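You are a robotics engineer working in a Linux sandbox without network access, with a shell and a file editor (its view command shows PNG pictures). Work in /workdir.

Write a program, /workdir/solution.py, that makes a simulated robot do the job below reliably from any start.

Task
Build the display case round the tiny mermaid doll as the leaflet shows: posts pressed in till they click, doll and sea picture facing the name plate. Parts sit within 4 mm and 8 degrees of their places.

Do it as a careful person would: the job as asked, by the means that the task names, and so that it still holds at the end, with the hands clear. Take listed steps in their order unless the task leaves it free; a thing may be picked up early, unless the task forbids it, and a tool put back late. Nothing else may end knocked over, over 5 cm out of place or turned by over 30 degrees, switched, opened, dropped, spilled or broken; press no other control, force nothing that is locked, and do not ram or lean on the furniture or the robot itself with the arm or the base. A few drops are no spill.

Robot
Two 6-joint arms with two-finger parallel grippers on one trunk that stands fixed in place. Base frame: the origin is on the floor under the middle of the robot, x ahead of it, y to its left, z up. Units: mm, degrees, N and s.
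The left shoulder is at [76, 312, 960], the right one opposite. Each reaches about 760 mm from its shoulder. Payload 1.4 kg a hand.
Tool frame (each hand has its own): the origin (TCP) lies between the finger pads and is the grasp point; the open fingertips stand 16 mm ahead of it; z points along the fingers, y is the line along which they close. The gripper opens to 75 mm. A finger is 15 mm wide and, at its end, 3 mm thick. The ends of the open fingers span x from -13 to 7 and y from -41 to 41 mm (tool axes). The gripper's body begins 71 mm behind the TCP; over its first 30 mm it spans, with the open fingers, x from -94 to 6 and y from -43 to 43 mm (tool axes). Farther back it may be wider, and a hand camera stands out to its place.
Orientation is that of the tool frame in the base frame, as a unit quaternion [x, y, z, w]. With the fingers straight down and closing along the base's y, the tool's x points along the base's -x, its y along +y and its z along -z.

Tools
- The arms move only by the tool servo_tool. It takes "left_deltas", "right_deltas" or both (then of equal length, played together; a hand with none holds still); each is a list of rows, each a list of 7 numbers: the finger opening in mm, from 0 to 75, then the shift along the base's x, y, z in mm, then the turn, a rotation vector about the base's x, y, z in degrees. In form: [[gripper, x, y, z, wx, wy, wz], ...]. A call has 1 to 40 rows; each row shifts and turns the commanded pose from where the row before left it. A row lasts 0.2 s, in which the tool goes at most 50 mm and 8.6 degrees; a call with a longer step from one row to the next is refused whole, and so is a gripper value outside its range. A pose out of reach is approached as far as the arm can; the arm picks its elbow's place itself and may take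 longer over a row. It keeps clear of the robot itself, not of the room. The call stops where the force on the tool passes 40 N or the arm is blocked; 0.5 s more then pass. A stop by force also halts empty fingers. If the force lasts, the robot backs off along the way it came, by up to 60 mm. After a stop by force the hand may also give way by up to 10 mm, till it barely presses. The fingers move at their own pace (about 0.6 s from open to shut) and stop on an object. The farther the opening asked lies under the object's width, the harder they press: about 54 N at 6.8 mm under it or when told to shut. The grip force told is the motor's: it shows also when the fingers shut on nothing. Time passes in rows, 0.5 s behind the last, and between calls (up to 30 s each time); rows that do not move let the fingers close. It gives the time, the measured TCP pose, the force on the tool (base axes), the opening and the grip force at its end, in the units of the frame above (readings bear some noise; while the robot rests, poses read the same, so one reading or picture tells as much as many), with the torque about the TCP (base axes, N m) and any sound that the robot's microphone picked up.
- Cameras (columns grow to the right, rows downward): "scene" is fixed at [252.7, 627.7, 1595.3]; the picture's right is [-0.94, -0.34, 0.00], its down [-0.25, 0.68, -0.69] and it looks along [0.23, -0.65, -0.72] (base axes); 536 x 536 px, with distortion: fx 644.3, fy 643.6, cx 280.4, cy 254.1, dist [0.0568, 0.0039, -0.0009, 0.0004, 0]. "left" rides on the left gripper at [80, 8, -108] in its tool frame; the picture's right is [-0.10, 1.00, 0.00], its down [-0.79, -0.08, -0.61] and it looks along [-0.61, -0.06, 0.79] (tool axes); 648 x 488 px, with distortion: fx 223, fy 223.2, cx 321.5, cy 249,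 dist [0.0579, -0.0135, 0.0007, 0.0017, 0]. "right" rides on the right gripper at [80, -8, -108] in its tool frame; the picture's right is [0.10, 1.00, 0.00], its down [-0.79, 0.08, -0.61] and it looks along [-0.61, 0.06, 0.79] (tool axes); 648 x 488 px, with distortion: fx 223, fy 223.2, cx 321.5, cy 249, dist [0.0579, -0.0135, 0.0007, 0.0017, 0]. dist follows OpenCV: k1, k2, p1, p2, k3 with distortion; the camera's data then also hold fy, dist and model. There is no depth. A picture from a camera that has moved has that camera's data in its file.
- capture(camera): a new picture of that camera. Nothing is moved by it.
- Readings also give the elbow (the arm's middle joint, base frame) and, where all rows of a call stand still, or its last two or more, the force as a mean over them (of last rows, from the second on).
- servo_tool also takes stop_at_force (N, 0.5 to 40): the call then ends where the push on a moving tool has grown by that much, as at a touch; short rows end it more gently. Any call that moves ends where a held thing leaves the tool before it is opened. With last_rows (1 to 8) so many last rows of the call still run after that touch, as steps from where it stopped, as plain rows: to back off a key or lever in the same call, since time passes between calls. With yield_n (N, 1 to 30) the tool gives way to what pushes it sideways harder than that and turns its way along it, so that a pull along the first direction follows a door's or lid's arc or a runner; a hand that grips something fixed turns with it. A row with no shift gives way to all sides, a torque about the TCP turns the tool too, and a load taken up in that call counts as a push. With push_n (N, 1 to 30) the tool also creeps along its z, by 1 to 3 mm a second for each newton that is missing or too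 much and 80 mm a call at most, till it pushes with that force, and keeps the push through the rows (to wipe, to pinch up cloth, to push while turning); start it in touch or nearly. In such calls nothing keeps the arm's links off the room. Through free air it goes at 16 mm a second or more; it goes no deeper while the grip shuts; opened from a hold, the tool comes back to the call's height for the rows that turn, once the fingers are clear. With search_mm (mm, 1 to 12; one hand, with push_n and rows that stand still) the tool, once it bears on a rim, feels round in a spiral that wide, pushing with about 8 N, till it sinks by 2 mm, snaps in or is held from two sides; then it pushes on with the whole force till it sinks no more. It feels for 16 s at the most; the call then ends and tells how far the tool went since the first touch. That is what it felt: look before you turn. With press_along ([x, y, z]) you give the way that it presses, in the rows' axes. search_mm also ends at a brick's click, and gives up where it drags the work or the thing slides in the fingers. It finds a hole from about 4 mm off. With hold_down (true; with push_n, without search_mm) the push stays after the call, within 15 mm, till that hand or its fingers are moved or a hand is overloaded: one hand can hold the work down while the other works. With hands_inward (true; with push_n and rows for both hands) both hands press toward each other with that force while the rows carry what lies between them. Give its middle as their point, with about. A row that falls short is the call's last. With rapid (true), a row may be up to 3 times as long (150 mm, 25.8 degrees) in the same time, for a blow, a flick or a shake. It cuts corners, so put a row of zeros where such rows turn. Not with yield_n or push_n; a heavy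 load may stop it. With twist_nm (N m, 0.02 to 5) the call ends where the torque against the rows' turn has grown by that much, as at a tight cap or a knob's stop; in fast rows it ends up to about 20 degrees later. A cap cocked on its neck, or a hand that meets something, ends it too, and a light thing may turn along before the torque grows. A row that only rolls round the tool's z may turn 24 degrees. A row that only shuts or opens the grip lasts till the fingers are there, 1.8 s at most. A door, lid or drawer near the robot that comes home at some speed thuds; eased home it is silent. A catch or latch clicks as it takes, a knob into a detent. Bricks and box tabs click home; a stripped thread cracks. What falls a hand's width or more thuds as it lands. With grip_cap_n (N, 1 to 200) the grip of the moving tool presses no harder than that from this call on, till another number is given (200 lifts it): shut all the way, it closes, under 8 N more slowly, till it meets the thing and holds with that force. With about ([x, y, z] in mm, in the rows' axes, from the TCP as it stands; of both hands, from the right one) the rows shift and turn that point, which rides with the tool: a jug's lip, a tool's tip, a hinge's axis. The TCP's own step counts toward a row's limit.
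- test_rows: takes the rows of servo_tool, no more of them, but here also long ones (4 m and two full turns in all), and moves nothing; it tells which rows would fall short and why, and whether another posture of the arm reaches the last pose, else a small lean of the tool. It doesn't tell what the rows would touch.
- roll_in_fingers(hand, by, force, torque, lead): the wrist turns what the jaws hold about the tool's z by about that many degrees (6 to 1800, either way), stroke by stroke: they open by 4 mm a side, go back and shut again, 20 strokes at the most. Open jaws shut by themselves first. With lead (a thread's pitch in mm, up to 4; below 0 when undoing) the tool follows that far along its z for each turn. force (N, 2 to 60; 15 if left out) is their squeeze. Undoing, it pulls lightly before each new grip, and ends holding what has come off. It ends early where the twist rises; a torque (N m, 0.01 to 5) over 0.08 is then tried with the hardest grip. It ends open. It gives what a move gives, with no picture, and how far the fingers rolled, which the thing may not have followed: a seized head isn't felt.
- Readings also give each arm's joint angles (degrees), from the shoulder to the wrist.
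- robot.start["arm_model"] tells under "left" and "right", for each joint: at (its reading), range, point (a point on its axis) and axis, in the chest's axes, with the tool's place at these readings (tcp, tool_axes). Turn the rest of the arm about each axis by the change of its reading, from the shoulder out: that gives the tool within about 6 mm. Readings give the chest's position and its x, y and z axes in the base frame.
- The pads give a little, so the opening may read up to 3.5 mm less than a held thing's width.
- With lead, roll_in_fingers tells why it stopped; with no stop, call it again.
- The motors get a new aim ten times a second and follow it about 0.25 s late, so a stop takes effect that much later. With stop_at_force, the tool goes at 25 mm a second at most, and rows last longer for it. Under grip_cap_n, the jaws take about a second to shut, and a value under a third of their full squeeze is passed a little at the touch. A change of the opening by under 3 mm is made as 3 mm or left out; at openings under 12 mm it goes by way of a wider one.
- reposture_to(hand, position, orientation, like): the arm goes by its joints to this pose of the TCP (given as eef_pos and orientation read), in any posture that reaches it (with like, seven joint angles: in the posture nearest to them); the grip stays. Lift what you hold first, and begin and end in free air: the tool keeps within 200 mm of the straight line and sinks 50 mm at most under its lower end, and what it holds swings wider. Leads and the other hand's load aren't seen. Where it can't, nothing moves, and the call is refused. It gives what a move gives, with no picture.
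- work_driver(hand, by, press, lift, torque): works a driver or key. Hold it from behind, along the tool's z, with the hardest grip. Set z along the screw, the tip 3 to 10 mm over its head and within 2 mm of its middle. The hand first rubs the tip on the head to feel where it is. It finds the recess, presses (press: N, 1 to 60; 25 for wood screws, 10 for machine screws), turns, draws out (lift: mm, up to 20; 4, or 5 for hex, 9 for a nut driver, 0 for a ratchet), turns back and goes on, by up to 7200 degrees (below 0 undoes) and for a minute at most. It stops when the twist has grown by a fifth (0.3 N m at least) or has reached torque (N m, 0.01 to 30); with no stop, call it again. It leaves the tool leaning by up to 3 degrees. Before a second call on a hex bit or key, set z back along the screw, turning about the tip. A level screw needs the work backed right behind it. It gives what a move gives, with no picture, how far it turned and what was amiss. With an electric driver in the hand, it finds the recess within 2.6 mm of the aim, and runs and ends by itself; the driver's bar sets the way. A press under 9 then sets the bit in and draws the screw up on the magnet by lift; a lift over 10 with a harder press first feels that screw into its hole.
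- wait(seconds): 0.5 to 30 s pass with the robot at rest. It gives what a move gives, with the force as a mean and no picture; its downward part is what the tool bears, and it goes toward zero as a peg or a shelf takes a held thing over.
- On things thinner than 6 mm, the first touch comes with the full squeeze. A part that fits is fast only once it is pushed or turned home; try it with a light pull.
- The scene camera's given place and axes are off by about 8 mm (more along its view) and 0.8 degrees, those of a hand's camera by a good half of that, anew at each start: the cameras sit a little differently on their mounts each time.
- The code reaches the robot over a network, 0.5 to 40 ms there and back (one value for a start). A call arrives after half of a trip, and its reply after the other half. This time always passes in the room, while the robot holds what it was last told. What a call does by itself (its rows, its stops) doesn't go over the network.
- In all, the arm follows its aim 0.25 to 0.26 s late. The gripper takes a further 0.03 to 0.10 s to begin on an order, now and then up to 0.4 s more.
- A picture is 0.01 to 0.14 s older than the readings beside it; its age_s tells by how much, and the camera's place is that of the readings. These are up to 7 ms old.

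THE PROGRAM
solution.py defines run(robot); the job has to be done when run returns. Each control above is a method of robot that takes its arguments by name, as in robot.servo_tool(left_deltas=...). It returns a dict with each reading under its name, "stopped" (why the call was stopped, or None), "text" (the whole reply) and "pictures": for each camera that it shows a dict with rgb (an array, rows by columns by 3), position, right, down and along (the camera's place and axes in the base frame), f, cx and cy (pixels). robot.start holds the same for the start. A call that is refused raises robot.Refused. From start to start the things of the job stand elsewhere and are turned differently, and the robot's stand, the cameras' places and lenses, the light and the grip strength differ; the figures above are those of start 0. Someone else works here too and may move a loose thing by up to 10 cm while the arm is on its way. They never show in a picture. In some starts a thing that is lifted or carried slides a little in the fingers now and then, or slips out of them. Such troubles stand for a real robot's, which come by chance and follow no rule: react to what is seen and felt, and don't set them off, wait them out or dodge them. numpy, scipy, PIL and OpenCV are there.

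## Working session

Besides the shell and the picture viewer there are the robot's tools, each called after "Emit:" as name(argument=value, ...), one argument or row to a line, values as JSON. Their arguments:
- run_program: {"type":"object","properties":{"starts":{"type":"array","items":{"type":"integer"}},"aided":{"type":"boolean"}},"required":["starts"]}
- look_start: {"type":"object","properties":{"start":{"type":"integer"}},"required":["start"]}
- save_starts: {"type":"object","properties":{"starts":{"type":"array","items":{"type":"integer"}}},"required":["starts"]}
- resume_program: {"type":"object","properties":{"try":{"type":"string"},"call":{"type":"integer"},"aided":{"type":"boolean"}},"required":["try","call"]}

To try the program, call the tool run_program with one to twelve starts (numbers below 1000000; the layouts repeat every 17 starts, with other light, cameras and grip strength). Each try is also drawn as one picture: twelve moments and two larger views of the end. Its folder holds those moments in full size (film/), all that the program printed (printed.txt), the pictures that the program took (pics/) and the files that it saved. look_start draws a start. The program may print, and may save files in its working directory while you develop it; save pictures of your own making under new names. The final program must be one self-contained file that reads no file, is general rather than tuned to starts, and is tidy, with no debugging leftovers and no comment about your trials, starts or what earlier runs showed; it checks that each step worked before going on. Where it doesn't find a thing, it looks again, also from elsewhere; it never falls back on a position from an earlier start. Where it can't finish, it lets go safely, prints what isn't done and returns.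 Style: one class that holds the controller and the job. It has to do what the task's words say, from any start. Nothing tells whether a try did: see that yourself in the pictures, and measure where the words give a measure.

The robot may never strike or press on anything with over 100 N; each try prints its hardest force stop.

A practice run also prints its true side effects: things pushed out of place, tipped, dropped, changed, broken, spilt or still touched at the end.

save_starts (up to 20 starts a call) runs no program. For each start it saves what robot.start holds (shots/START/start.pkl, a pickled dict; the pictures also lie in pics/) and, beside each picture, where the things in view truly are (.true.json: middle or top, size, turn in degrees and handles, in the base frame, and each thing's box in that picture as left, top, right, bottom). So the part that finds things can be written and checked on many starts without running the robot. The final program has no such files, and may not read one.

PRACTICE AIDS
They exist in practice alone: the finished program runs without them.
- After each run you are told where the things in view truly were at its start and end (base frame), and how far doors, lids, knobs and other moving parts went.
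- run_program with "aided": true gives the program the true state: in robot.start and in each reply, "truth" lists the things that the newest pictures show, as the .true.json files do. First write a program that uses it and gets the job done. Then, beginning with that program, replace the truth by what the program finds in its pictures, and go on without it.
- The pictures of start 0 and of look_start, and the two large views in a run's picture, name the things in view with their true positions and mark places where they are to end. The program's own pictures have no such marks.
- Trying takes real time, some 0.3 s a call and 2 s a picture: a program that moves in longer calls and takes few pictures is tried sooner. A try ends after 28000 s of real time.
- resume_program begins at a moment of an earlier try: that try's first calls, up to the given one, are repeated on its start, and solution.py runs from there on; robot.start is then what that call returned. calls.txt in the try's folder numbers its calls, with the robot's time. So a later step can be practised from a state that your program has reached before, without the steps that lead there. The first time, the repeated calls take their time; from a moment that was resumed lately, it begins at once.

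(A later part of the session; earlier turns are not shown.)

```bash
cd /workdir && cat src/c_move.py src/d_plan.py
```

```text
    # ------------------------------------------------------------ moving

    def take_reading(self, arm, reading):
        """Takes in the reply to a move of an arm. What was known of the play in the joints that moved is lost."""
        self.reading = reading
        self.clicked |= bool(re.search("heard.*(snap|click)", reading["text"]))
        for each in self.arms:
            before = each.joints
            self.read_arm(each)
            each.trail = np.clip(each.trail + before - each.joints, -BACKLASH, BACKLASH)
            kept = np.exp(-np.abs(each.joints - before) / 0.3 - 0.1 * (each is arm))
            slot = each.slot[PLAY]
            each.errors[PLAY] *= kept
            self.cov[slot] *= kept[:, None]
            self.cov[:, slot] *= kept
            self.cov[slot, slot] += (1 - kept ** 2) * PLAY_SPREAD ** 2

    def command(self, arm, aims):
        """Moves one arm's commanded pose through the aims, a row for each. Gives why it ended early, or None."""
        poses = [arm.aim] + aims
        rows = [[float(arm.opening), *map(float, gap(a, b))] for a, b in zip(poses, aims)]
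        self.take_reading(arm, self.robot.servo_tool(**{arm.name + "_deltas": rows}))
        stopped = self.reading["stopped"]
        short = re.search(r"\(row (\d+):.*short by ([\d.]+) mm and ([\d.]+) degrees", self.reading["text"])
        arm.aim = arm.told if stopped else aims[-1]
        if short and not stopped:
            back = gap(poses[int(short[1])], poses[int(short[1]) - 1])
            share = (float(short[2]) + float(short[3])) / (norm(back[:3]) + norm(back[3:]) + 1e-6)
            arm.aim = stepped(poses[int(short[1])], back * min(share, 1))
        arm.adrift |= bool(stopped or short)
        return stopped or short and short[0]

    def anchor(self, arm):
        """A call that ends early leaves the commanded pose known only roughly; in free air, this sets it anew."""
        if arm.adrift:
            with suppress(self.robot.Refused):
                self.take_reading(arm, self.robot.reposture_to(
                    hand=arm.name, position=arm.aim[:3, 3].tolist(), like=list(self.reading[arm.name + "_joint angles"]),
                    orientation=Rotation.from_matrix(arm.aim[:3, :3]).as_quat().tolist()))
                arm.adrift = bool(self.reading["stopped"])

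    def play(self, arm, readings, rest=1):
        """Leads the motors' aim through joint readings and then rests for some rows. Gives why it ended early, or None."""
        aims = [arm.aim]
        for joints in readings:
            last = aims[-1]
            step = gap(last, chain(arm.side, np.clip(joints, JOINT_LOW + 1, JOINT_HIGH - 1))[0])
            count = int(max(norm(step[:3]) / 48, norm(step[3:]) / 8.4)) + 1
            aims += [stepped(last, step * k / count) for k in range(1, count + 1)]
        aims = aims[1:] + aims[-1:] * rest
        return next(filter(None, (self.command(arm, aims[k:k + 40]) for k in range(0, len(aims), 40))), None)

    def reach(self, arm, pose):
        """The true joint angles that put the tool at a pose."""
        return solve(arm.side, shift(z=-arm.errors[RISE]) @ pose)

    def readings_at(self, arm, posture):
        return posture - arm.trail - arm.errors[OFFSET] - bending(arm.side, posture) @ arm.errors[SAG]

    def droop(self, arm, joints):
        """How far the joints hang from the motors' aim, by their own weight and that of what the hand holds."""
        if not arm.held:
            return DROOP
        return DROOP + yielding(jacobian(arm.side, joints, arm.held.pose), -HANDLING[arm.held.kind].weight * UP)

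    def lead(self, arm):
        """How far the motors aim ahead of the joints."""
        return solve(arm.side, arm.aim) - arm.joints + self.droop(arm, arm.joints)

    def follow(self, arm, postures, rest=2):
        """Goes through postures, aiming ahead of each by the friction of the joints that move."""
        lead, aims, last = np.clip(self.lead(arm), -FRICTION, FRICTION), [], arm.joints
        for posture in postures:
            joints = self.readings_at(arm, posture)
            share = np.clip(np.abs(joints - last) / 0.3, 0, 1)
            lead = lead + share * (0.9 * FRICTION * np.sign(joints - last) - lead)
            aims.append(joints + lead - self.droop(arm, joints))
            last = joints
        return self.play(arm, aims, rest)

    def line(self, arm, start, end, pace):
        """Postures along a straight line of poses, so many mm apart at most, the start left out."""
        step = gap(start, end)
        count = int(max(norm(step[:3]), 4 * norm(step[3:])) / pace) + 1
        return np.array([self.reach(arm, stepped(start, step * k / count)) for k in range(1, count + 1)])

    def glide(self, arm, pose, pace=15.0):
        return self.follow(arm, self.line(arm, self.where(arm), pose, pace))

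    def settle(self, arm, pose, point=(0, 0, 0), within=(1, 1, 1), tries=8):
        """Nudges the joints through their friction till a point of the tool frame is where the pose has it.

        Gives how far it is off in the end, as a multiple of what is allowed.
        """
        within = np.r_[within, 0.8, 0.8, 0.8]
        spot = shift(*point)
        for _ in range(tries):
            miss = gap(self.where(arm) @ spot, pose @ spot) / within
            if np.abs(miss).max() < 1:
                break
            ways = jacobian(arm.side, arm.joints, spot) / within[:, None]
            step = np.linalg.solve(ways.T @ ways + 0.6 * np.eye(6), ways.T @ miss)
            lead, way = self.lead(arm), np.sign(step) * (np.abs(step) > 0.06)
            lead = np.where(way == 0, lead, way * np.maximum(way * lead, 0.65 * FRICTION))
            step += way * BACKLASH + np.abs(way) * arm.trail
            self.play(arm, [arm.joints + 0.85 * step + lead - self.droop(arm, arm.joints)])
        return np.abs(gap(self.where(arm) @ spot, pose @ spot) / within).max()

    def press(self, arm, pose, force, way=-UP, rows=2):
        """Pushes at a pose with a force along a way. Each motor aims ahead by its share of the load, so the soft wrist keeps its line."""
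        posture = self.reach(arm, pose)
        ways = jacobian(arm.side, posture)
        moving = np.clip(np.linalg.solve(ways, np.r_[way, 0, 0, 0]) / 0.05, -1, 1)
        lead = yielding(ways, force * way) + 0.6 * FRICTION * moving * (force > 0)
        return self.play(arm, np.linspace(solve(arm.side, arm.aim), self.readings_at(arm, posture) + lead - DROOP, rows + 1)[1:])

    def set_fingers(self, arm, opening):
        arm.opening = opening
        self.play(arm, [])

    # ------------------------------------------------------------ keeping clear

    def body(self, arm, postures, opening, load=None):
        """Middles and radii of balls that fill an arm in each posture, with a load (its shape and pose in the tool)."""
        poses, places = chain(arm.side, np.array(postures))
        balls = hand_balls(opening)
        if load:
            balls = np.r_[balls, np.c_[carry(load[1], load[0].balls[:, :3]), load[0].balls[:, 3]]]
        links = np.concatenate([np.linspace(a, b, 5) for a, b in zip(places[:2], places[1:])]).transpose(1, 0, 2)
        return (np.concatenate([links, carry_by_each(poses, balls[:, :3])], 1) + arm.errors[RISE] * UP,
                np.r_[[46] * links.shape[1], balls[:, 3]])

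    def load(self, arm):
        return arm.held and (arm.held.shape, arm.held.pose)

    def surroundings(self, arm, skip=(), with_arm=True):
        """What an arm has to keep clear of: the things that stand about but those to skip, the leaflet and the robot."""
        things = [thing for thing in self.known() if not self.root(thing).is_arm]
        boxes = [(inv(self.where(thing)), *box) for thing in things if thing.name not in skip for box in thing.shape.boxes]
        boxes += [(np.eye(4), *box) for box in TRUNK]
        spots = np.array([self.where(thing)[:3, 3] for thing in things]).reshape(-1, 3)
        if self.plinth.front_known:
            back = inv(self.where(self.plinth))
            foot = max(carry(back, spots)[:, 1].max(initial=0) + 100, 290)
            boxes.append((back, np.array([-500, foot, 0]), np.array([500, foot + 300, 280])))
        other = self.other(arm)
        return Record(boxes=boxes, spots=spots[:, :2], floor=TABLE + 140 * any(thing.missing for thing in self.kit.values()),
                      arms=[self.body(other, [self.posture(other)], other.width, self.load(other))] * with_arm)

    def clearance(self, arm, postures, around, opening=None, load=None):
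        """For each posture, the least distance to the surroundings. Away from the kit, unknown things may stand."""
        middles, radii = self.body(arm, postures, max(arm.width, arm.opening) if opening is None else opening, load)
        away = np.min(norm(middles[:, 9:, None, :2] - around.spots), -1, initial=1000)
        least = (middles[:, 9:, 2] - radii[9:] - np.maximum(TABLE + np.clip(away - 150, 0, 110), around.floor)).min(1)
        for back, low, high in around.boxes:
            least = np.minimum(least, (box_distance(carry(back, middles[:, 7:]), low, high) - radii[7:]).min(1))
        for others, other_radii in around.arms:
            others, other_radii = others[:, other_radii > 3].reshape(-1, 3), np.tile(other_radii[other_radii > 3], len(others))
            apart = cdist(middles.reshape(-1, 3), others) - other_radii
            least = np.minimum(least, (apart.min(1).reshape(len(middles), -1) - radii).min(1) - 60)
        return least

    def route(self, arm, end):
        """Postures that lead clear of everything to the given one, or None. Two random trees grow till they meet."""
        around, load, start = self.surroundings(arm), self.load(arm), self.posture(arm)
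        ends = np.array([start, end])
        at_ends = self.clearance(arm, ends, around, load=load)

        def upright(postures):
            return (chain(arm.side, postures)[0] @ load[1])[:, 2, 2].min() if load else 1

        def free(a, b, margin):
            postures = between(a, b, 14)
            need = np.minimum(margin, (at_ends - 2 + 0.1 * norm((postures[:, None] - ends) * LEVER)).min(1))
            return upright(postures) > min(0.85, upright(ends) - 0.1) and (self.clearance(arm, postures, around, load=load) > need).all()

        low = np.maximum(ends.min(0) - 35, JOINT_LOW + [6, 6, 12, 6, 6, 6] + arm.errors[OFFSET])
        high = np.minimum(ends.max(0) + 35, JOINT_HIGH - 6 + arm.errors[OFFSET])
        trees, corners = ([[start]], [[end]]), None
        for turn in range(1500):
            margin = 22 - turn / 120
            own, others = trees[turn % 2], trees[1 - turn % 2]
            nearest = lambda tree, posture: min(tree, key=lambda branch: norm((branch[-1] - posture) * LEVER))
            branch = own[0]
            if turn:
                wish = self.random.uniform(low, high)
                branch = nearest(own, wish)
                step = between(branch[-1], wish, self.random.uniform(50, 200))[0]
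                if not free(branch[-1], step, margin):
                    continue
                branch = branch + [step]
                own.append(branch)
            rest = nearest(others, branch[-1])
            if free(branch[-1], rest[-1], margin):
                corners = (branch + rest[::-1])[::1 - 2 * (turn % 2)]
                break
        if corners is None:
            return None
        path = np.vstack([start] + [between(a, b, 7) for a, b in zip(corners, corners[1:])])
        for _ in range(40 * (len(corners) > 2)):
            i, j = sorted(self.random.integers(-4, len(path) + 4, 2).clip(0, len(path) - 1))
            if j > i + 3 and free(path[i], path[j], margin):
                path = np.vstack([path[:i + 1], between(path[i], path[j], 7), path[j + 1:]])
        time = np.cumsum(1 / np.clip(self.clearance(arm, path, around, load=load) / 7, 2, 6))
        return path[np.searchsorted(time, np.linspace(0, time[-1], int(time[-1]) + 2)[1:] - 1e-9)]

    def travel(self, arm, pose):
        """Takes the tool to a pose by a clear way, slowly where it is tight. Tells whether it got there."""
        other = self.other(arm)
        for mover, goal in ((arm, pose), (other, other.aside), (arm, pose)):
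            if mover is arm or not mover.held:
                path = self.route(mover, self.reach(mover, goal))
                if path is not None and not self.follow(mover, path) and mover is arm:
                    self.anchor(arm)
                    return True
                if arm.held and not self.holds(arm):
                    break
        return False

    def room(self, arm, poses):
        """Degrees left to the joints' limits, at the worst of the poses (each may be an array of alternatives)."""
        postures = self.reach(arm, np.array(poses))
        return joint_room(np.r_[postures, postures - arm.errors[OFFSET]]).min(0)

    def viewpoint(self, arm, points, poses, avoid, facing=None, own=None, rises=(20, 35, 50, 65), afresh=False):
        """How good the best look at points in the room is, and the tool's pose for it (None if there is none).

        It keeps clear of the bodies to avoid; facing is a level direction along which the look is best.
        """
        middle, options = points.mean(0), []
        for bearing, rise, distance, aside in grid(np.arange(0, 360, 15), rises, (190, 240, 300, 400), (-25, 0, 25)):
            pose = hand_pose((0, 0, 0), bearing + aside, 72 - rise)
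            sight = carry(spin(z=bearing) @ spin(y=rise), (1, 0, 0))
            pose[:3, 3] = middle - distance * sight - (pose @ arm.mount)[:3, 3]
            worth = (1 if facing is None else 0.15 + abs(sight @ facing)) / (distance + abs(aside))
            options.append((worth * (self.random.uniform(0.6, 1) if afresh else 1), pose))
        if not afresh:
            sight = middle - self.camera(arm)[:3, 3]
            worth = (1 if facing is None else 0.15 + abs(sight @ facing) / norm(sight)) / max(norm(sight), 190)
            options.append((1.3 * worth, self.where(arm)))
        around, best = self.surroundings(arm, with_arm=False), (0, None)
        around.arms = avoid
        for worth, pose in sorted(options, key=lambda option: -option[0]):
            if worth < best[0]:
                break
            if self.room(arm, [pose]) > 8 and self.clearance(arm, [self.reach(arm, pose)], around, 75)[0] > 22:
                seen = np.mean([self.unhidden(arm.view, pose @ self.lens(arm), points, poses, own, clear) for clear in (True, False)])
                best = max(best, (worth * (0.02 + 0.98 * seen ** 2), pose), key=lambda option: option[0])
        return best

    def choose(self, things, base, place, sliding=False):
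        """The best way to take one of the things to a place in the base's axes: thing, arm, grip and goal; or None."""
        options = []
        for thing, arm in product(things, self.arms):
            how, start = HANDLING["rack" if sliding else thing.kind], self.where(thing)
            rises = how.depths + 24
            at_start = self.room(arm, [start @ how.grips, raised(start @ how.grips, rises)])
            for goal in (place @ spin(z=turn) for turn in how.turns):
                ends = self.where(base) @ goal @ how.grips
                at_goal = self.room(arm, [ends, raised(ends, np.maximum(rises, how.entry + 10))])
                options += [Record(thing=thing, arm=arm, grip=how.grips[k], rise=rises[k], base=base, goal=goal, how=how, entry=how.entry,
                                   rooms=(at_start[k], at_goal[k]), worth=how.likings[k] - 40 / at_start[k] - 60 / at_goal[k] - 3 * thing.misses)
                            for k in np.flatnonzero(np.minimum(at_start, at_goal) > 1.5)]
        best, arounds = None, {}
        for plan in sorted(options, key=lambda plan: -plan.worth):
            if best and plan.worth < best.worth:
                break
            arm, thing = plan.arm, plan.thing
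            ends = np.array([self.where(thing), self.goal(plan)]) @ plan.grip
            if thing.name not in arounds:
                skipped = [thing.parent] + self.contents(thing.parent) if sliding else [thing]
                arounds[thing.name] = self.surroundings(arm, [t.name for t in skipped], with_arm=False), self.surroundings(arm, with_arm=False)
            around, all_round = arounds[thing.name]
            postures = self.reach(arm, np.concatenate([raised(ends, z) for z in (0, 15, plan.rise / 2, plan.rise)]))
            plan.clear = self.clearance(arm, postures[:2], around, plan.how.widths[0]).min()
            if plan.clear > 2:
                plan.clear = min(plan.clear, self.clearance(arm, postures, around, plan.how.opening).min())
            if sliding and plan.clear > 2:
                plan.clear = min(plan.clear, self.clearance(arm, postures[::2], all_round, plan.how.opening).min() + 4,
                                 self.clearance(arm, self.line(arm, *ends, 15), around, plan.how.opening).min())
            plan.worth -= 60 / np.clip(plan.clear, 1, 15) - 4
            if plan.clear > 2 and (not best or plan.worth > best.worth):
                best = plan
        return best
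```

```bash
cd /workdir && cat src/f_job.py
```

```text
    # ------------------------------------------------------------ handling one part

    def holds(self, arm):
        least, most = HANDLING[arm.held.kind].widths
        return least < arm.width < most

    def in_hand(self, plan):
        """Whether the part is between the fingers and showed there in the last look."""
        return self.holds(plan.arm) and self.match(plan.thing) > 0.55

    def jostle(self, thing, by=1.5):
        """Allows for a touch having pushed a thing, or what it stands in, along the table."""
        if thing:
            self.loosen(self.root(thing), (by, by, 0, 0, 0, by * 0.6))

    def goal(self, plan, height=0.0):
        """The pose of the part so high over its place."""
        return self.where(plan.base) @ plan.goal @ shift(z=height)

    def over(self, plan, height):
        """The pose of the tool that has the held part so high over its place."""
        return self.goal(plan, height) @ inv(plan.thing.pose)

    def astray(self, plan):
        """Shift and turn of the part from its place."""
        return untwist(inv(self.goal(plan)) @ self.where(plan.thing))

    def highest(self, arm, pose, least, most):
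        """The greatest height over a pose, within bounds, that the arm reaches with ease."""
        return next((z for z in np.arange(most, least, -10) if self.room(arm, [shift(z=z) @ pose]) > 9), least)

    def post_watcher(self, plan, afresh=False):
        """Takes the other hand out of the way, to where it sees the part go into its place."""
        arm, thing, watcher = plan.arm, plan.thing, self.other(plan.arm)
        start, hover = self.where(thing), self.goal(plan, plan.entry + 4)
        stops = [shift(z=z) @ end @ plan.grip for end in (start, self.goal(plan)) for z in (0, 70, 140)]
        postures = [self.reach(arm, stop) for stop in stops if self.room(arm, [stop]) > 0] + [self.posture(arm)]
        avoid = [self.body(arm, postures, plan.how.opening, (thing.shape, inv(plan.grip)))]
        poses = {**self.poses(watcher.view), thing.name: hover, "other hand": hover @ plan.grip}
        low, high = thing.shape.boxes[0]
        points = carry(hover, grid(*zip(low[:2], high[:2]), (-1,)))
        facing = hover[:3, 1] if thing.kind in ("pane", "backdrop") else (hover @ plan.grip)[:3, 1]
        watcher.opening = 75
        pose = self.viewpoint(watcher, points, poses, avoid, facing, thing, afresh=afresh)[1]
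        if pose is None or norm(gap(pose, self.where(watcher))) > 1:
            self.travel(watcher, watcher.aside if pose is None else pose)

    def draw_up(self, plan):
        """Opens the fingers and raises the hand clear of the part."""
        arm = plan.arm
        self.set_fingers(arm, plan.how.opening)
        self.glide(arm, shift(z=self.highest(arm, self.where(arm), plan.rise, plan.rise + 20)) @ self.where(arm), 10)

    def pick(self, plan):
        """Grips the part where it stands. Tells whether it is between the fingers; if not, the hand is clear of it."""
        arm, thing = plan.arm, plan.thing
        over = lambda height: shift(z=height) @ self.where(thing) @ plan.grip
        rise = self.highest(arm, over(0), plan.rise, plan.rise + 20)
        above, stand, arm.opening = over(rise), self.root(thing), plan.how.opening
        if not (self.travel(arm, above) and self.find_moved(stand, self.look_at(thing))):
            return False
        if not (close(above, over(rise)) and self.match(stand, 1, arm) > 0.5):
            return False
        self.settle(arm, over(rise), within=(2.5, 2.5, 6), tries=4)
        if not self.glide(arm, over(0), 10):
            self.look(arm)
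            if self.match(stand, 1) > 0.4 and self.settle(arm, over(0), within=(1.3, 1.3, 2), tries=5) < 3:
                self.set_fingers(arm, 0)
                self.jostle(thing, 1)
                self.cov = self.cov + self.mishap(thing) / 8
                self.look()
                if plan.how.widths[0] < arm.width < plan.how.widths[1]:
                    return True
        self.draw_up(plan)
        self.jostle(thing, 3)
        thing.misses += 1
        return False

    def lift(self, plan):
        """Draws the gripped part straight up. Tells whether it came along."""
        arm, thing = plan.arm, plan.thing
        plan.origin = Record(**{**vars(plan), "base": thing.parent, "goal": thing.pose, "entry": 15})
        pose, clear = inv(self.where(arm)) @ self.where(thing), TABLE + CASE_TOP + 25 - self.where(thing)[2, 3]
        if thing.kind not in KIT:  # flat sides lie flat on the pads
            pose = inv(plan.grip @ twist(untwist(inv(pose @ plan.grip)) * (1, 0, 1, 0, 1, 0)))
        square = 0.4 if thing.kind in ("pane", "backdrop") else 0.8
        arm.held = self.put(thing, arm, pose, (1.2, 0.35, 1.2, square, 1.2, square), inv(pose))
        start = self.where(arm)
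        top = shift(z=self.highest(arm, start, plan.rise, max(clear, plan.rise + 20))) @ start
        self.follow(arm, np.r_[self.line(arm, start, shift(z=24) @ start, 6), self.line(arm, shift(z=24) @ start, top, 18)])
        self.jostle(plan.origin.base)
        self.look_at(thing)
        return self.holds(arm)

    def hover(self, plan, height, tries=6):
        """Nudges the held part's foot to a height over its place, or over a spot a little aside."""
        self.settle(plan.arm, shift(*plan.offset) @ self.over(plan, height), plan.thing.pose[:3, 3], (0.5, 0.5, 1.5), tries)

    def align(self, plan):
        """Brings the held part's foot just over its place by sight, and lets it creep in. Tells whether it kept it in sight."""
        for height in (5, 2.5, 2.5, 2.5):
            self.hover(plan, plan.entry + height)
            self.look_at(plan.thing)
            if not self.in_hand(plan):
                return False
            miss = gap(shift(*plan.offset) @ self.goal(plan), self.where(plan.thing))
            if height < 5 and norm(miss[:2]) < 1.2 and norm(miss[3:]) < 1.5:
                break
        if norm(miss[:2]) > 5:
            return False
        self.hover(plan, plan.entry + 1, 4)
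        self.hover(plan, plan.entry - 2, 4)
        return self.holds(plan.arm) and norm(self.astray(plan)[:2]) < 6

    def seat_post(self, plan):
        """Presses the tenon into its hole, ever harder while it sinks, till it clicks."""
        arm, line = plan.arm, shift(*plan.offset) @ self.over(plan, 0)
        self.clicked = False
        for force in (3, 6, 9, 12, 15, 18, 21, 24):
            height = self.astray(plan)[2]
            if self.clicked or (force > 9 and height > TENON - 5) or norm(gap(line, self.where(arm))[:2]) > 6:
                break
            if self.press(arm, shift(z=max(height - 1, 0)) @ line, force):
                break
        self.press(arm, self.where(arm), 0)
        self.jostle(plan.base, 0.7)
        return self.clicked

    def sink(self, plan):
        """Lowers the held part step by step, by sight, till it is down or stays behind the aim. Tells whether it is down."""
        height, lag, step = plan.entry, 0.0, 14
        while height > 1 and lag < 12 and self.holds(plan.arm):
            aim = max(height - step, -2) - lag
            if self.glide(plan.arm, self.over(plan, aim), 4 if height > plan.entry - 10 else 6):
                return False
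            self.jostle(plan.base, 0.7)
            self.look()
            height, step = self.astray(plan)[2], 28
            lag = max(height - aim, 0)
        return height < plan.how.slack[1] and self.holds(plan.arm)

    def place(self, plan, seat, tries):
        """Takes the held part over its place and seats it, in several tries. Tells whether it sits."""
        arm, ready = plan.arm, True
        for attempt in range(tries):
            if not self.holds(arm) or self.room(arm, [self.over(plan, 0), self.over(plan, plan.entry + 6)]) < -1:
                break
            if attempt % 3 == 2 or not ready:
                self.post_watcher(plan, afresh=True)
            if norm(self.astray(plan)[:2]) > 12:
                self.travel(arm, self.over(plan, self.highest(arm, self.over(plan, 0), plan.entry + 10, plan.entry + 30)))
            pics = self.look_at(plan.thing)
            watched = attempt or plan.thing.tally[:, 0].all()
            ready = self.in_hand(plan) and self.find_moved(plan.base or self.plinth, pics) and watched
            if not ready or norm(self.astray(plan)[:2]) > 12:
                continue
            self.anchor(arm)
            plan.offset = self.random.uniform(-1, 1, 2) * np.clip(0.15 * (attempt - 2), 0, 1)
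            self.glide(arm, self.over(plan, plan.entry + 6), 7)
            if self.align(plan) and seat(plan):
                return True
            self.glide(arm, shift(z=max(plan.entry + 10 - self.astray(plan)[2], 0)) @ self.where(arm), 6)
        return False

    def release(self, plan):
        """Lets go of the part where it is."""
        arm, thing = plan.arm, plan.thing
        arm.held = None
        self.press(arm, self.where(arm), 0)
        self.put(thing, plan.base, plan.goal, (1, 1, 1.5, 1, 1, 3 if thing.shape.lumps else 1.5))
        self.jostle(plan.base)
        self.draw_up(plan)

    def let_go(self, arm):
        """Lowers what a hand holds, where it is, till it rests on something, and opens the fingers."""
        pose = self.where(arm.held)
        plan = Record(arm=arm, thing=arm.held, how=HANDLING[arm.held.kind], rise=50, base=None, entry=pose[2, 3] - TABLE,
                      goal=shift(*pose[:2, 3], TABLE) @ spin(z=heading(pose)))
        self.sink(plan)
        self.release(plan)

    def seek(self, plan):
        """Finds a part that has left the hand: in its holder, on the plinth or standing on the table."""
        thing, fallen = plan.thing, plan.thing.pose
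        for spot in (plan.origin, plan):
            if spot.base and norm(gap(self.goal(spot), fallen)[:2]) < 20:
                self.put(thing, spot.base, spot.goal, (1, 1, 2, 1.5, 1.5, 3))
                self.close_look(thing)
                self.look_at(thing)
                if self.match(thing) > 0.55:
                    return
        self.stand(thing, fallen)
        thing.missing = True
        if thing.kind not in KIT:
            raise RuntimeError(f"a {thing.kind} has fallen over")
        self.survey([])

    def seen_in_place(self, plan):
        """Whether the part shows in its place, from where the cameras are or else from elsewhere."""
        for attempt in range(3):
            if attempt:
                self.close_look(plan.thing)
                self.loosen(plan.thing, (1, 1, 1.5, 1, 1, 2))
            self.look_at(plan.thing)
            miss = self.astray(plan)
            if self.match(plan.thing) > 0.6 and (np.abs([norm(miss[:2]), miss[2], norm(miss[3:5]), miss[5]]) < plan.how.slack).all():
                return True
        return False

    def bring(self, plan):
        """Takes a part from where it is to its place, or else back. Tells whether it is in its place."""
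        self.post_watcher(plan)
        if not self.pick(plan):
            return False
        if self.lift(plan) and self.place(plan, self.seat_post if plan.thing.kind == "post" else self.sink, 20):
            self.release(plan)
            return self.seen_in_place(plan)
        if self.holds(plan.arm) and self.place(plan.origin, self.sink, 8):
            self.release(plan.origin)
        else:
            self.let_go(plan.arm)
            self.seek(plan)
        return False

    # ------------------------------------------------------------ the rack, where its far end is out of reach

    def slide_rack(self, pose):
        """Slides the rack to a pose by its first pane. Tells whether it got there."""
        rack = self.kit["rack"]
        handle = self.contents(rack)[0]
        plan = self.choose([handle], None, pose @ handle.pose, sliding=True)
        if not plan:
            return False
        arm = plan.arm
        self.post_watcher(plan)
        if not self.pick(plan):
            return False
        gripped, start, force = raised(self.where(arm), 2), rack.pose, 2.0
        for _ in range(24):
            before, rest = self.where(arm), gap(rack.pose, pose)
            size = max(norm(rest[:3]), 4 * abs(rest[5]))
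            if size < 7:
                break
            aim = stepped(rack.pose, rest * min(1, 18 / size)) @ inv(rack.pose) @ before
            step = (gap(before, aim) * LEVEL)[:3]
            if self.press(arm, stepped(gripped, gap(gripped, aim) * LEVEL), force, step / norm(step), 5):
                break
            moved = gap(before, self.where(arm)) * LEVEL
            force = np.clip(force + (step - moved[:3]) @ step / norm(step) / 12, 0, 12)
            self.stand(rack, stepped(before, moved) @ inv(before) @ rack.pose)
            self.look()
        self.press(arm, self.where(arm), 0)
        self.draw_up(plan)
        self.jostle(rack)
        self.cov = self.cov + self.mishap(handle)
        self.look()
        self.rack_home = inv(rack.pose) @ start @ self.rack_home
        return close(rack.pose, pose)

    def rack_places(self, start, farthest):
        """Poses to which the rack can be drawn from a start toward the table's edge, as it stands or turned a little."""
        rack, plinth = self.kit["rack"], self.where(self.plinth)
        others = np.vstack([carry(self.where(t), t.shape.balls[:, :3]) for t in self.known() if self.root(t) is not rack])
        room = lambda pose: box_distance(carry(inv(pose), others), *rack.shape.boxes[0]).min()
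        outermost = lambda pose: np.abs(carry(inv(plinth) @ pose, rack.shape.edges[:, :3])[:, 0]).max()
        yield start
        for distance, turn in grid(np.arange(15, farthest + 1, 15), (0, 1)):
            turn *= np.clip(6 - heading(inv(plinth) @ start), -distance / 4, distance / 4)
            poses = [shift(*-distance * (plinth @ spin(z=bearing))[:3, 1]) @ start @ spin(z=turn) for bearing in (0, 6, -12, 12, -24)]
            yield from [pose for pose in poses if room(pose) > min(room(start) - 1, 16) and carry(inv(plinth), pose[:3, 3])[1] > -55
                        and outermost(pose) < max(outermost(start) + 2, 225)][:1]

    def arrange_rack(self, things, place):
        """Draws the rack nearer if that brings the things within easy reach, and puts it back before its last pane goes.

        Tells whether it then stands well.
        """
        rack = self.kit["rack"]
        present, options = rack.pose, []
        start, farthest = (present @ self.rack_home, 30) if len(self.contents(rack)) == 1 else (present, 150)
        for pose in list(self.rack_places(start, farthest)):
            rack.pose = pose
            plan = self.choose(things, self.plinth, place)
            if plan:
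                options.append((plan.worth - 3 * (pose is not start) - norm(gap(start, pose)) / 25, pose))
                if plan.worth > -8:
                    break
        rack.pose = present
        pose = max(options, key=lambda option: option[0], default=(0, present))[1]
        return close(present, pose) or self.slide_rack(pose)

    # ------------------------------------------------------------ the job

    def do_step(self, name, kind, place):
        """Brings a part of the kind to its place on the plinth. The rack's first pane, its handle, is kept till last."""
        for attempt in range(8):
            things = [thing for thing in self.kit.values() if thing.kind == kind and not thing.built]
            things = [thing for thing in things if thing.parent is self.plinth] or things[kind == "pane" and len(things) > 1:]
            if things[0].parent is self.kit["rack"] and not self.arrange_rack(things, place) and attempt < 4:
                continue
            plan = self.choose(things, self.plinth, place)
            if not plan:
                raise RuntimeError(f"I find no way to bring the {name} to its place")
            if self.bring(plan):
                self.put(plan.thing, self.plinth, plan.goal, plan.how.play).built = True
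                return
        raise RuntimeError(f"the {name} won't go into its place")

    def run(self):
        steps = list(STEPS)
        try:
            for arm in self.arms:
                self.calibrate_camera(self.snap(arm))
            self.survey(self.calibrate_arms())
            while steps:
                self.do_step(*steps[0])
                steps.pop(0)
            print("The display case is built.")
        except (RuntimeError, self.robot.Refused) as trouble:
            print(f"Stopped: {trouble}. Not done: {', '.join(name for name, _, _ in steps)}.")
        for arm in self.arms:
            if arm.held:
                self.let_go(arm)
        for arm in self.arms:
            arm.opening = 75
            self.travel(arm, arm.aside)
```

```bash
cd /workdir && cat src/e_find.py src/dev_base.py
```

```text
    # ------------------------------------------------------------ finding things

    def search(self, album, thing, near=None, radius=0.0):
        """The likeliest pose of a thing on the table, anywhere or near a pose, and its best colour score in any one picture."""
        family = [(part, part.pose) for part in self.contents(thing)] + [(thing, np.eye(4))]
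        groups = [probes(group.colour, carry(pose, group.points), group.normals @ pose[:3, :3].T)
                  for member, pose in family for group in PROBES[member.kind]]
        edges = np.vstack([edges_in(pose, member.shape.edges[::2 if member is thing else 5]) for member, pose in family])
        views = [(pic, inv(self.camera(self.taker(pic)))) for pic in album]
        for pic, view in views:
            pic.claimed[:] = 0
            for other in self.known():
                for low, high in other.shape.boxes * (other.kind in ("plinth", "lid", "post") and self.root(other) is not thing):
                    blot(pic.claimed, pic, carry(view @ self.where(other), grid(*zip(low - 2, high + 2))))

        def colours(poses):
            return np.array([colour_score(pic, view @ poses, groups) for pic, view in views])

        def outlines(poses):
            return (colours(poses) ** 2 * [edge_score(pic, view @ poses, edges) for pic, view in views]).sum(0)

        about = shift(*groups[0].points[0])
        if near is None:
            spots = grid(np.arange(120, 820, 4), span(760, 4), (TABLE + about[2, 3],))
        else:
            spots = grid(span(radius + norm(about[:2, 3]), 3), span(radius + norm(about[:2, 3]), 3), (about[2, 3],)) + near[:3, 3]
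        chance = sum(in_view(pic, carry(view, spots)) * likeness(pic, groups[0].colour, carry(view, spots)) for pic, view in views)
        chance = (chance / (chance.max() + 1e-9)) ** 4 + 1e-9
        count = int(np.clip(200 * chance.sum(), 2000, 15000))
        poses = hinge(2, self.random.uniform(0, 360, count))
        poses[:, :3, 3] = spots[self.random.choice(len(spots), count, p=chance / chance.sum())]
        poses = hunt(lambda poses: (colours(poses) ** 2).sum(0), poses @ inv(about), about, (5, 5, 0, 0, 0, 12), self.random, (1, 0.6, 0.4))
        if not thing.shape.lumps:
            poses = hunt(outlines, poses, about, (3, 3, 0, 0, 0, 5), self.random)
        telling = thing.shape.lumps or any(not part.shape.clear for part in self.contents(thing))
        turns = (0,) if telling else range(0, 360, 180 if thing.kind == "rack" else 90)
        best = min((poses[0] @ spin(z=turn) for turn in turns), key=lambda pose: abs(heading(inv(thing.pose) @ pose)))
        return best, colours(best[None]).max()

    def stand(self, thing, pose, spread=1.0):
        """Notes that a thing stands on the table, about at a pose."""
        self.put(thing, None, pose, np.multiply((4, 4, 0, 0, 0, 12 if thing.shape.lumps else 3), spread), like=self.plinth)

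    def belief(self):
        return self.cov.copy(), [(arm, arm.errors) for arm in self.arms], [(t, t.pose, t.missing, t.tally.copy()) for t in self.kit.values()]

    def return_to(self, belief):
        self.cov = belief[0]
        for arm, errors in belief[1]:
            arm.errors = errors
        for thing, *known in belief[2]:
            thing.pose, thing.missing, thing.tally = known

    def refit(self, thing, poses, doubt, pics):
        """Tries other poses of a thing, each within a doubt, and takes one that fits the pictures clearly better."""
        poses, merits = [thing.pose] + poses, []
        for thing.pose in poses:
            shares = [self.fit(pic, [target], self.cov + doubt).share
                      for pic in pics for target in self.targets(pic, [thing]) if len(target.edges) > 50]
            merits.append(np.mean(shares or 0) + 0.08 * (not merits))
        thing.pose = poses[0]
        if np.argmax(merits):
            self.put(thing, thing.parent, poses[np.argmax(merits)], np.zeros(6), like=thing)
            self.cov = self.cov + doubt
            for pic in pics:
                self.track(pic, [thing])

    def check_turn(self, thing, pics):
        """The doll's outline fits fairly even when it is turned wrongly, so all its turns are tried."""
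        if thing.kind == "doll":
            self.refit(thing, [thing.pose @ spin(z=turn) for turn in range(15, 360, 15)], self.doubt(thing, (2, 2, 0, 0, 0, 6)), pics)

    def try_out(self, thing, pose, pics, least=0.55):
        """Takes a thing to stand at a pose, if at least that share of its edges bears it out in the pictures."""
        before = self.belief()
        self.stand(thing, pose)
        for member in [thing] + self.contents(thing):
            member.tally[:] = 0
        for pic in pics:
            self.track(pic, [thing] + self.contents(thing))
        self.check_turn(thing, pics)
        if self.match(thing) > least:
            return True
        self.return_to(before)
        return False

    def sight_plinth(self, pic):
        """The plinth's pose in the camera's axes, found without trust in the arm's readings; None if it doesn't show well."""
        plinth, before, camera = self.plinth, self.belief(), self.camera(pic.arm)
        pose, score = self.search([pic], plinth)
        self.stand(plinth, pose)
        line_of_sight = frame(np.linalg.svd(carry(inv(pose), camera[None, :3, 3]))[2].T)
        seen = None
        for shrink in (1, 0.3):
            doubt, targets = self.doubt(plinth, shrink * np.array([20, 3, 3, 4, 4, 4]), line_of_sight), self.targets(pic, [plinth] + self.contents(plinth))
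            if score > 0.35 and sum(len(target.edges) for target in targets) > 150:
                fit = max((self.fit(pic, targets, doubt) for _ in range(4)), key=lambda fit: fit.share)
                plinth.pose = plinth.pose @ twist(fit.change[plinth.slot])
                seen = inv(camera) @ plinth.pose if fit.share > 0.76 else None
        if seen is None:
            self.return_to(before)
            return None
        self.find_front(pic, plinth)
        plinth.pose = shift(*pose[:3, 3]) @ spin(z=heading(plinth.pose))
        return seen

    def calibrate_arms(self):
        """Learns how the arms differ from their readings by looking at the plinth from several places. Gives the pictures."""
        plinth, album, sightings = self.plinth, [], []
        for pic in self.outlooks():
            album.append(pic)
            seen = self.sight_plinth(pic)
            if seen is not None:
                sightings.append((pic, seen))
            fewest = min(sum(pic.arm is arm for pic, _ in sightings) for arm in self.arms)
            if fewest >= 2 and len(sightings) >= 5:
                break
        if not fewest:
            raise RuntimeError("I can't make out the plinth")
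        self.put(plinth, None, plinth.pose, (100, 100, 0, 0, 0, 30))
        prior, total = self.cov, np.zeros(len(self.cov))
        noise = np.diag(np.tile(np.square([1.2, 1.2, 1.2, 0.35, 0.35, 0.25]), len(sightings)))
        for _ in range(5):
            ways = np.vstack([adjoint(inv(plinth.pose)) @ (self.ways(plinth) - self.camera_ways(self.taker(pic))) for pic, _ in sightings])
            poses = [inv(plinth.pose) @ self.camera(self.taker(pic)) @ seen for pic, seen in sightings]
            misses = np.concatenate([untwist(pose @ spin(z=wrap(heading(pose), 90) - heading(pose))) for pose in poses])
            gain = prior @ ways.T @ np.linalg.inv(ways @ prior @ ways.T + noise)
            change = gain @ (misses + ways @ total) - total
            self.accept(change, prior - gain @ ways @ prior)
            total += change
        return album

    def taker(self, pic):
        """The arm as it stood when it took a picture."""
        return Record(**{**vars(pic.arm), "joints": pic.joints, "loads": pic.loads})

    def outlooks(self):
        """Takes the free hands to one outlook after another, once round, and gives their pictures."""
        for _ in OUTLOOKS:
            side, place, azimuth, lean = OUTLOOKS[self.next_outlook % len(OUTLOOKS)]
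            arm = self.arms[side > 0]
            self.next_outlook += 1
            if not arm.held and self.travel(arm, hand_pose(place + self.random.uniform(-15, 15, 3), azimuth, lean)):
                yield self.snap(arm)

    def study(self, pic):
        """Learns from a picture, also which way things face."""
        for thing in self.kit.values():
            thing.tally[:] = 0
        self.track(pic)
        for thing in self.known():
            if self.match(thing) > 0.55:
                self.find_front(pic, thing)
        return pic

    def find_front(self, pic, thing):
        """Tells, if the picture shows it, which side of the plinth has the name plate or which of the backdrop the picture."""
        if not thing.front_known:
            turns, groups = FRONTS[thing.kind]
            scores = colour_score(pic, inv(self.camera(pic.arm)) @ self.where(thing) @ hinge(2, np.array(turns)), groups)
            if scores.max() > 0.6 and np.sort(scores)[-2] < 0.52:
                self.put(thing, thing.parent, thing.pose @ spin(z=turns[scores.argmax()]), np.zeros(6), like=thing)
                thing.front_known = True

    def close_look(self, thing):
        """Takes a free hand to where it sees a thing well. Gives that arm, or None."""
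        low, high = np.min([box[0] for box in thing.shape.boxes], 0), np.max([box[1] for box in thing.shape.boxes], 0)
        points = carry(self.where(thing), grid(*zip(low, high + 60 * UP * bool(self.contents(thing)))))
        options = []
        for arm in self.arms:
            if not arm.held:
                poses = {**self.poses(arm.view), **{t.name: shift() for t in [thing] + self.contents(thing)}}
                avoid = self.surroundings(arm).arms
                options.append((*self.viewpoint(arm, points, poses, avoid, rises=(25, 35, 50), afresh=True), arm))
        _, pose, arm = max(options, key=lambda option: option[0], default=(0, None, None))
        return arm if pose is not None and self.travel(arm, pose) else None

    def find(self, thing, album):
        """Seeks a missing thing in the album's pictures, and makes sure of it from close by."""
        pose, score = self.search(album, thing)
        if score > 0.42:
            self.stand(thing, pose)
            arm = self.close_look(thing)
            thing.missing = True
            if arm:
                album.append(self.study(self.snap(arm)))
                pose, score = self.search(album[-1:] if thing.shape.lumps else album, thing, pose, 35)
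                if score > 0.4 and self.try_out(thing, pose, album[-1:]):
                    for member in [thing] + self.contents(thing):
                        self.find_front(album[-1], member)

    def survey(self, album):
        """Looks from one place after another till it knows where all of the kit is and which way it faces."""
        for pic in self.outlooks():
            album = album[-6:] + [self.study(pic)]
            for thing in self.kit.values():
                if thing.missing and len(album) > 2:
                    self.find(thing, album)
            if all(thing.front_known and not thing.missing for thing in self.kit.values()):
                return
        raise RuntimeError("I can't make out the " + ", ".join(t.name for t in self.kit.values() if t.missing or not t.front_known))

    def look(self, *arms):
        """Looks with the given hands' cameras, or with both. Gives the pictures."""
        for arm in self.arms:
            if arm.held:
                self.loosen(arm.held, (0.4, 0.1, 0.4, 0.15, 0.4, 0.15), inv(arm.held.pose))
        pics = [self.snap(arm) for arm in arms or self.arms]
        for thing in self.kit.values():
            thing.tally[:] = 0
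        for pic in sorted(pics, key=lambda pic: not pic.arm.held):
            self.track(pic)
        return pics

    def look_at(self, thing):
        """Looks with both cameras, and seeks a thing where it may have got to: slid or swung in the fingers, or turned."""
        pics, carrier = self.look(), self.root(thing)
        if not carrier.is_arm:
            self.check_turn(thing, pics)
        elif self.holds(carrier) and self.match(thing) < 0.62:
            down = -self.where(carrier)[2, :3] * (1, 0, 1)
            poses = [shift(*slide * down) @ spin(y=swing) @ thing.pose for slide, swing in grid(np.arange(-8, 33, 8), span(30, 10))]
            self.refit(thing, poses, self.mishap(thing), pics)
        return pics

    def find_moved(self, needed, pics):
        """Finds the things that no longer stand where they did. Tells whether the needed one showed in these pictures."""
        for thing in self.known():
            of_use = thing.kind not in ("rack", "block") or self.contents(thing)
            match = self.match(thing, thing is not needed)
            if thing.parent is None and of_use and match < (0.76 if thing is needed else 0.4):
                pose, score = self.search(pics, thing, thing.pose, 125)
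                if not (score > 0.35 and self.try_out(thing, pose, pics, max(match + 0.1, 0.6))):
                    thing.missing = thing is needed and match < 0.5
        if needed.missing:
            self.survey(pics)
            return False
        return True

import zlib, pickle, os, sys, time, traceback
np.set_printoptions(precision=2, suppress=True, linewidth=200)
LOG = open('log.txt', 'w')
JLOG = open('joints.txt', 'w')
def say(*a): print(*a, file=LOG, flush=True)
class Spy:
    def __init__(s, robot): s.r = robot; s.start = robot.start; s.truth = robot.start.get('truth')
    def __getattr__(s, n): return getattr(s.r, n)
    def capture(s, **k):
        r = s.r.capture(**k); s.truth = r.get('truth'); return r
TN = {'plinth': 'case plinth', 'lid': 'case lid', 'doll': 'tiny mermaid doll', 'block': 'post block', 'rack': 'slotted block', 'post': 'grooved post', 'pane': 'clear pane', 'backdrop': 'sea backdrop'}
MID = {'plinth': 11, 'lid': 19.5, 'doll': 48.5, 'block': 9, 'rack': 10, 'post': 63, 'pane': 56.5, 'backdrop': 56.5}
class Dev(CaseBuilder):
    shots = 0; base = 0; seen = None; last_truth = []
    def __init__(s, robot): super().__init__(Spy(robot))
    def state(s): return {k: v for k, v in s.__dict__.items() if k not in ('robot', 'reading')}
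    def snap(s, arm):
        pic = super().snap(arm); s.shots += 1; pic.n = s.shots; pic.call = s.robot._n + s.base; pic.truth = s.robot.truth
        st = s.state(); sh = [(t, t.shape) for t in s.kit.values()]
        for t, _ in sh: t.shape = None
        open(f'shot{pic.n:03d}.pkl', 'wb').write(zlib.compress(pickle.dumps((st, {k: v for k, v in pic.__dict__.items() if k not in ('soft', 'maps', 'claimed', 'rgb')} | {'png': cv2.imencode('.png', pic.rgb)[1]})), 1))
        for t, x in sh: t.shape = x
        s.seen = s.seen or {}; s.last_truth = (s.last_truth + [t for t in pic.truth or [] if t['name'] == 'grooved post' and t['centre'][2] > 802])[-12:]
        for t in pic.truth or []:
            if t['name'] in [TN[k] for k in KIT] + ['sea backdrop']:
                o = s.seen.get(t['name'])
                if o and norm(np.subtract(o['centre'], t['centre'])) > 6 and not any(a.held and TN[a.held.kind] == t["name"] or a.opening == 0 and not a.held for a in s.arms): say('TRUE MOVE', t['name'], o['centre'], o['yaw'], '->', t['centre'], t['yaw'], t['tilt'])
                s.seen[t['name']] = t
        return pic
    def errors(s, pics):
        out = []; T = [t for p in pics for t in p.truth or []]
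        if not T or s.plinth.missing or 'case plinth' not in s.seen: return ''
        tp = s.seen['case plinth']; TP = shift(*tp['centre'][:2], TABLE) @ spin(z=tp['yaw'])
        B = min((s.where(s.plinth) @ spin(z=k) for k in (0, 90, 180, 270)), key=lambda P: abs(heading(inv(TP) @ P))); fix = TP @ inv(B)
        for t in s.known():
            c = [u for u in T if u['name'] == TN[t.kind]]
            if not c or (t.kind in ('post', 'pane') and not t.tally.any()): continue
            P = fix @ s.where(t); m = carry(P, (0, 0, MID[t.kind])); u = min(c, key=lambda u: norm(m - u['centre'])); d = m - u['centre']
            dy = wrap(heading(P) - u['yaw'], {'doll': 360, 'backdrop': 360, 'rack': 180, 'block': 180, 'pane': 180}.get(t.kind, 90))
            if norm(d) > (4 if t.parent and t.parent.is_arm else 6) or (abs(dy) > 5 and u['tilt'] < 20): out.append(f"{t.name}{d.round()}y{dy:.0f}t{u['tilt']}")
        return ' OFF ' + ' '.join(out) if out else ''
    def track(s, pic, things=None):
        s.loose = []; super().track(pic, things); i = int(pic.arm.side > 0)
        print('P', i, pic.n, *pic.arm.errors[PLAY].round(3), *np.sqrt(np.diag(s.cov)[pic.arm.slot[PLAY]]).round(3), file=JLOG, flush=True)
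        say('  track', f"{pic.arm.name[0]}{pic.n}", ' '.join(f"{t.name.replace(' ', '')}:{100 * t.tally[i, 1] / t.tally[i, 0]:.0f}" for t in things or s.kit.values() if t.tally[i, 0]), *s.loose, s.errors([pic]))
    def fit_or_doubt(s, pic, targets, doubt):
        r = super().fit_or_doubt(pic, targets, doubt)
        if r.prior is not s.cov: s.loose.append('LOOSE:' + (targets[0].thing.name + str(r.change[targets[0].thing.slot].round().astype(int)) if len(targets) == 1 else 'all'))
        return r
    def command(s, arm, rows):
        r = super().command(arm, rows)
        print('J', arm.name[0], *np.r_[s.arms[0].joints, s.arms[1].joints].round(2), file=JLOG, flush=True)
        extra = [l for l in s.reading['text'].split('\n') if not l.startswith(('left_', 'right_', 'time', 'chest', 'left joints', 'right joints', 'stops so far', 'truth'))]
        say(f"   #{s.robot._n + s.base} t={s.reading['time']} {arm.name[0]} n={len(rows)} p={s.where(arm)[:3,3].round(1)} lag={gap(arm.told, arm.aim).round(1)} F={arm.force} w={arm.width}")
        if extra or r: say('TEXT', *extra, r or '')
        return r
    def do_step(s, name, *a):
        s.checkpoint(name.replace(' ', '_')); say('=====', name, s.reading['time']); super().do_step(name, *a)
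    def checkpoint(s, name):
        pickle.dump(s.state(), open(f'ck_{name}.pkl', 'wb')); say('CHECKPOINT', name, 'call', s.robot._n + s.base)
def resume(robot, path, call, cls=None):
    b = (cls or Dev).__new__(cls or Dev); b.__dict__.update(pickle.load(open('/workdir/runs/' + path, 'rb'))); b.robot = Spy(robot); b.reading = robot.start; b.base = call - 1
    for t in b.kit.values(): t.shape = SHAPES[t.kind]
    for a in b.arms:
        j = a.joints; b.read_arm(a); assert np.abs(j - a.joints).max() < 1, 'wrong resume point'
    return b
def gripinfo(g):
    z = g[:3, 2]; az = np.degrees(np.arctan2(-g[0, 1], g[1, 1]))
    return f"az{az:.0f} ln{np.degrees(np.arctan2(z[0]*np.cos(np.radians(az))+z[1]*np.sin(np.radians(az)),-z[2])):.0f} x{g[0,3]:.0f} z{g[2,3]:.0f}"
def fmt(x):
    if isinstance(x, Record):
        if hasattr(x, 'grip'): return f"[{x.thing.name} {x.arm.name} {gripinfo(x.grip)} rooms {np.round(x.rooms)} clear {x.clear:.0f} worth {x.worth:.1f}]"
        return getattr(x, 'name', None) or f"pic{getattr(x, 'n', '')}"
    if isinstance(x, np.ndarray): return f'{x[:3, 3].round(1)}y{heading(x):.0f}' if x.shape == (4, 4) else str(x) if x.size < 8 else f'<{x.shape}>'
    if isinstance(x, (float, np.floating)): return f'{x:.2f}'
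    if isinstance(x, (list, tuple)): return '(' + ','.join(map(fmt, x)) + ')' if len(x) < 9 else '<list>'
    if isinstance(x, dict): return '<dict>'
    return getattr(x, '__name__', None) or str(x)
def traced(name):
    f = getattr(CaseBuilder, name)
    def g(s, *a, **k):
        plan = a[0] if a and isinstance(a[0], Record) and hasattr(a[0], 'grip') else None
        t0 = time.process_time(); r = f(s, *a, **k)
        say(f'{name}({",".join(map(fmt, a[bool(plan):]))}) -> {fmt(r)} cpu{time.process_time() - t0:.0f}', 'astray ' + str(s.astray(plan).round(1)) if plan else '')
        return r
    setattr(Dev, name, g)
for n in 'choose route viewpoint pick lift align seat_post sink place seen_in_place arrange_rack bring slide_rack search try_out close_look find_moved seek let_go refit'.split():
    if hasattr(CaseBuilder, n): traced(n)
def verdict(b):
    T = b.robot.capture(camera='scene').get('truth')
    if not T: return
    T = T + b.last_truth
    for a in b.arms: T = T + [t for t in b.robot.capture(camera=a.name).get('truth') if not any(u['centre'] == t['centre'] for u in T)]
    tp = [t for t in T if t['name'] == 'case plinth'][0]; TP = shift(*tp['centre'][:2], TABLE) @ spin(z=tp['yaw']); out = []; ok = True
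    for name, kind, place in STEPS:
        G = TP @ place; m = carry(G, (0, 0, MID[kind])); c = [u for u in T if u['name'] == TN[kind]]
        if not c: out.append(name + ' unseen'); continue
        u = min(c, key=lambda u: norm(m - u['centre'])); d = carry(inv(G), u['centre']) - (0, 0, MID[kind]); dy = wrap(u['yaw'] - heading(G), {'doll': 360, 'backdrop': 360, 'pane': 180}.get(kind, 90))
        bad = norm(d) > 3.5 or abs(dy) > 7 or u['tilt'] > 5; ok &= not bad
        if bad or norm(d) > 1.8 or abs(dy) > 2.5 or u['tilt'] > 1: out.append(f"{name}{d.round(1)}y{dy:.0f}t{u['tilt']}")
    say('VERDICT', 'PASS' if ok else 'FAIL', *out); print('VERDICT', 'PASS' if ok else 'FAIL', *out)
def run(robot):
    b = Dev(robot)
    try: b.run()
    except Exception: say('CRASH', traceback.format_exc()); raise
    say('END', b.reading['time'], sum(t.built for t in b.kit.values())); verdict(b)
```

```bash
cd /workdir && ./mk2.sh src/dev_base.py && cp -r src src_v6 && df -h . | tail -1 && cat clean.sh && cat sm.py
```

```text
/dev/vda        252G   11G   71G  14% /
#!/bin/bash
rm -rf /workdir/runs/*/pics; df -h /workdir | tail -1
# sm.py RUN : one line per step
import sys,glob,re
for d in sorted(glob.glob(f'runs/{sys.argv[1]}*')):
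    print('##',d); line=''; n=0
    for l in open(d+'/log.txt'):
        ok='-> True' in l
        if l.startswith('====='): print(line); line=l[6:].strip()+': '
        elif l.startswith('pick('): line+='P' if ok else 'p'
        elif l.startswith(('seat_','sink')): line+='S' if ok else 's'
        elif l.startswith('slide_rack'): line+='R' if ok else 'r'
        elif l.startswith('seen_in'): line+='V' if ok else 'v'
        elif l.startswith('lift') and not ok: line+='l'
        elif l.startswith('find_moved') and not ok: line+='m'
        elif l.startswith('search'): line+='?'
        elif l.startswith('close_look'): line+='c'
        elif l.startswith('route') and '-> None' in l: line+='x'
        elif l.startswith('choose') and '-> None' in l: line+='-'
        elif l.startswith('  track'): line+='o'*(' OFF ' in l)+'L'*('LOOSE' in l)
        elif l.startswith('TEXT') and 'snap' not in l and 'click' not in l: line+=' ['+l[5:70].strip()+'] '
        elif l.startswith('FAKE'): line+=' <'+l[5:].strip()+'> '
        elif l.startswith(('TRUE','END','VERD','CRASH')): line+='\n   '+l.strip()[:200]+'\n   '
    print(line)
```

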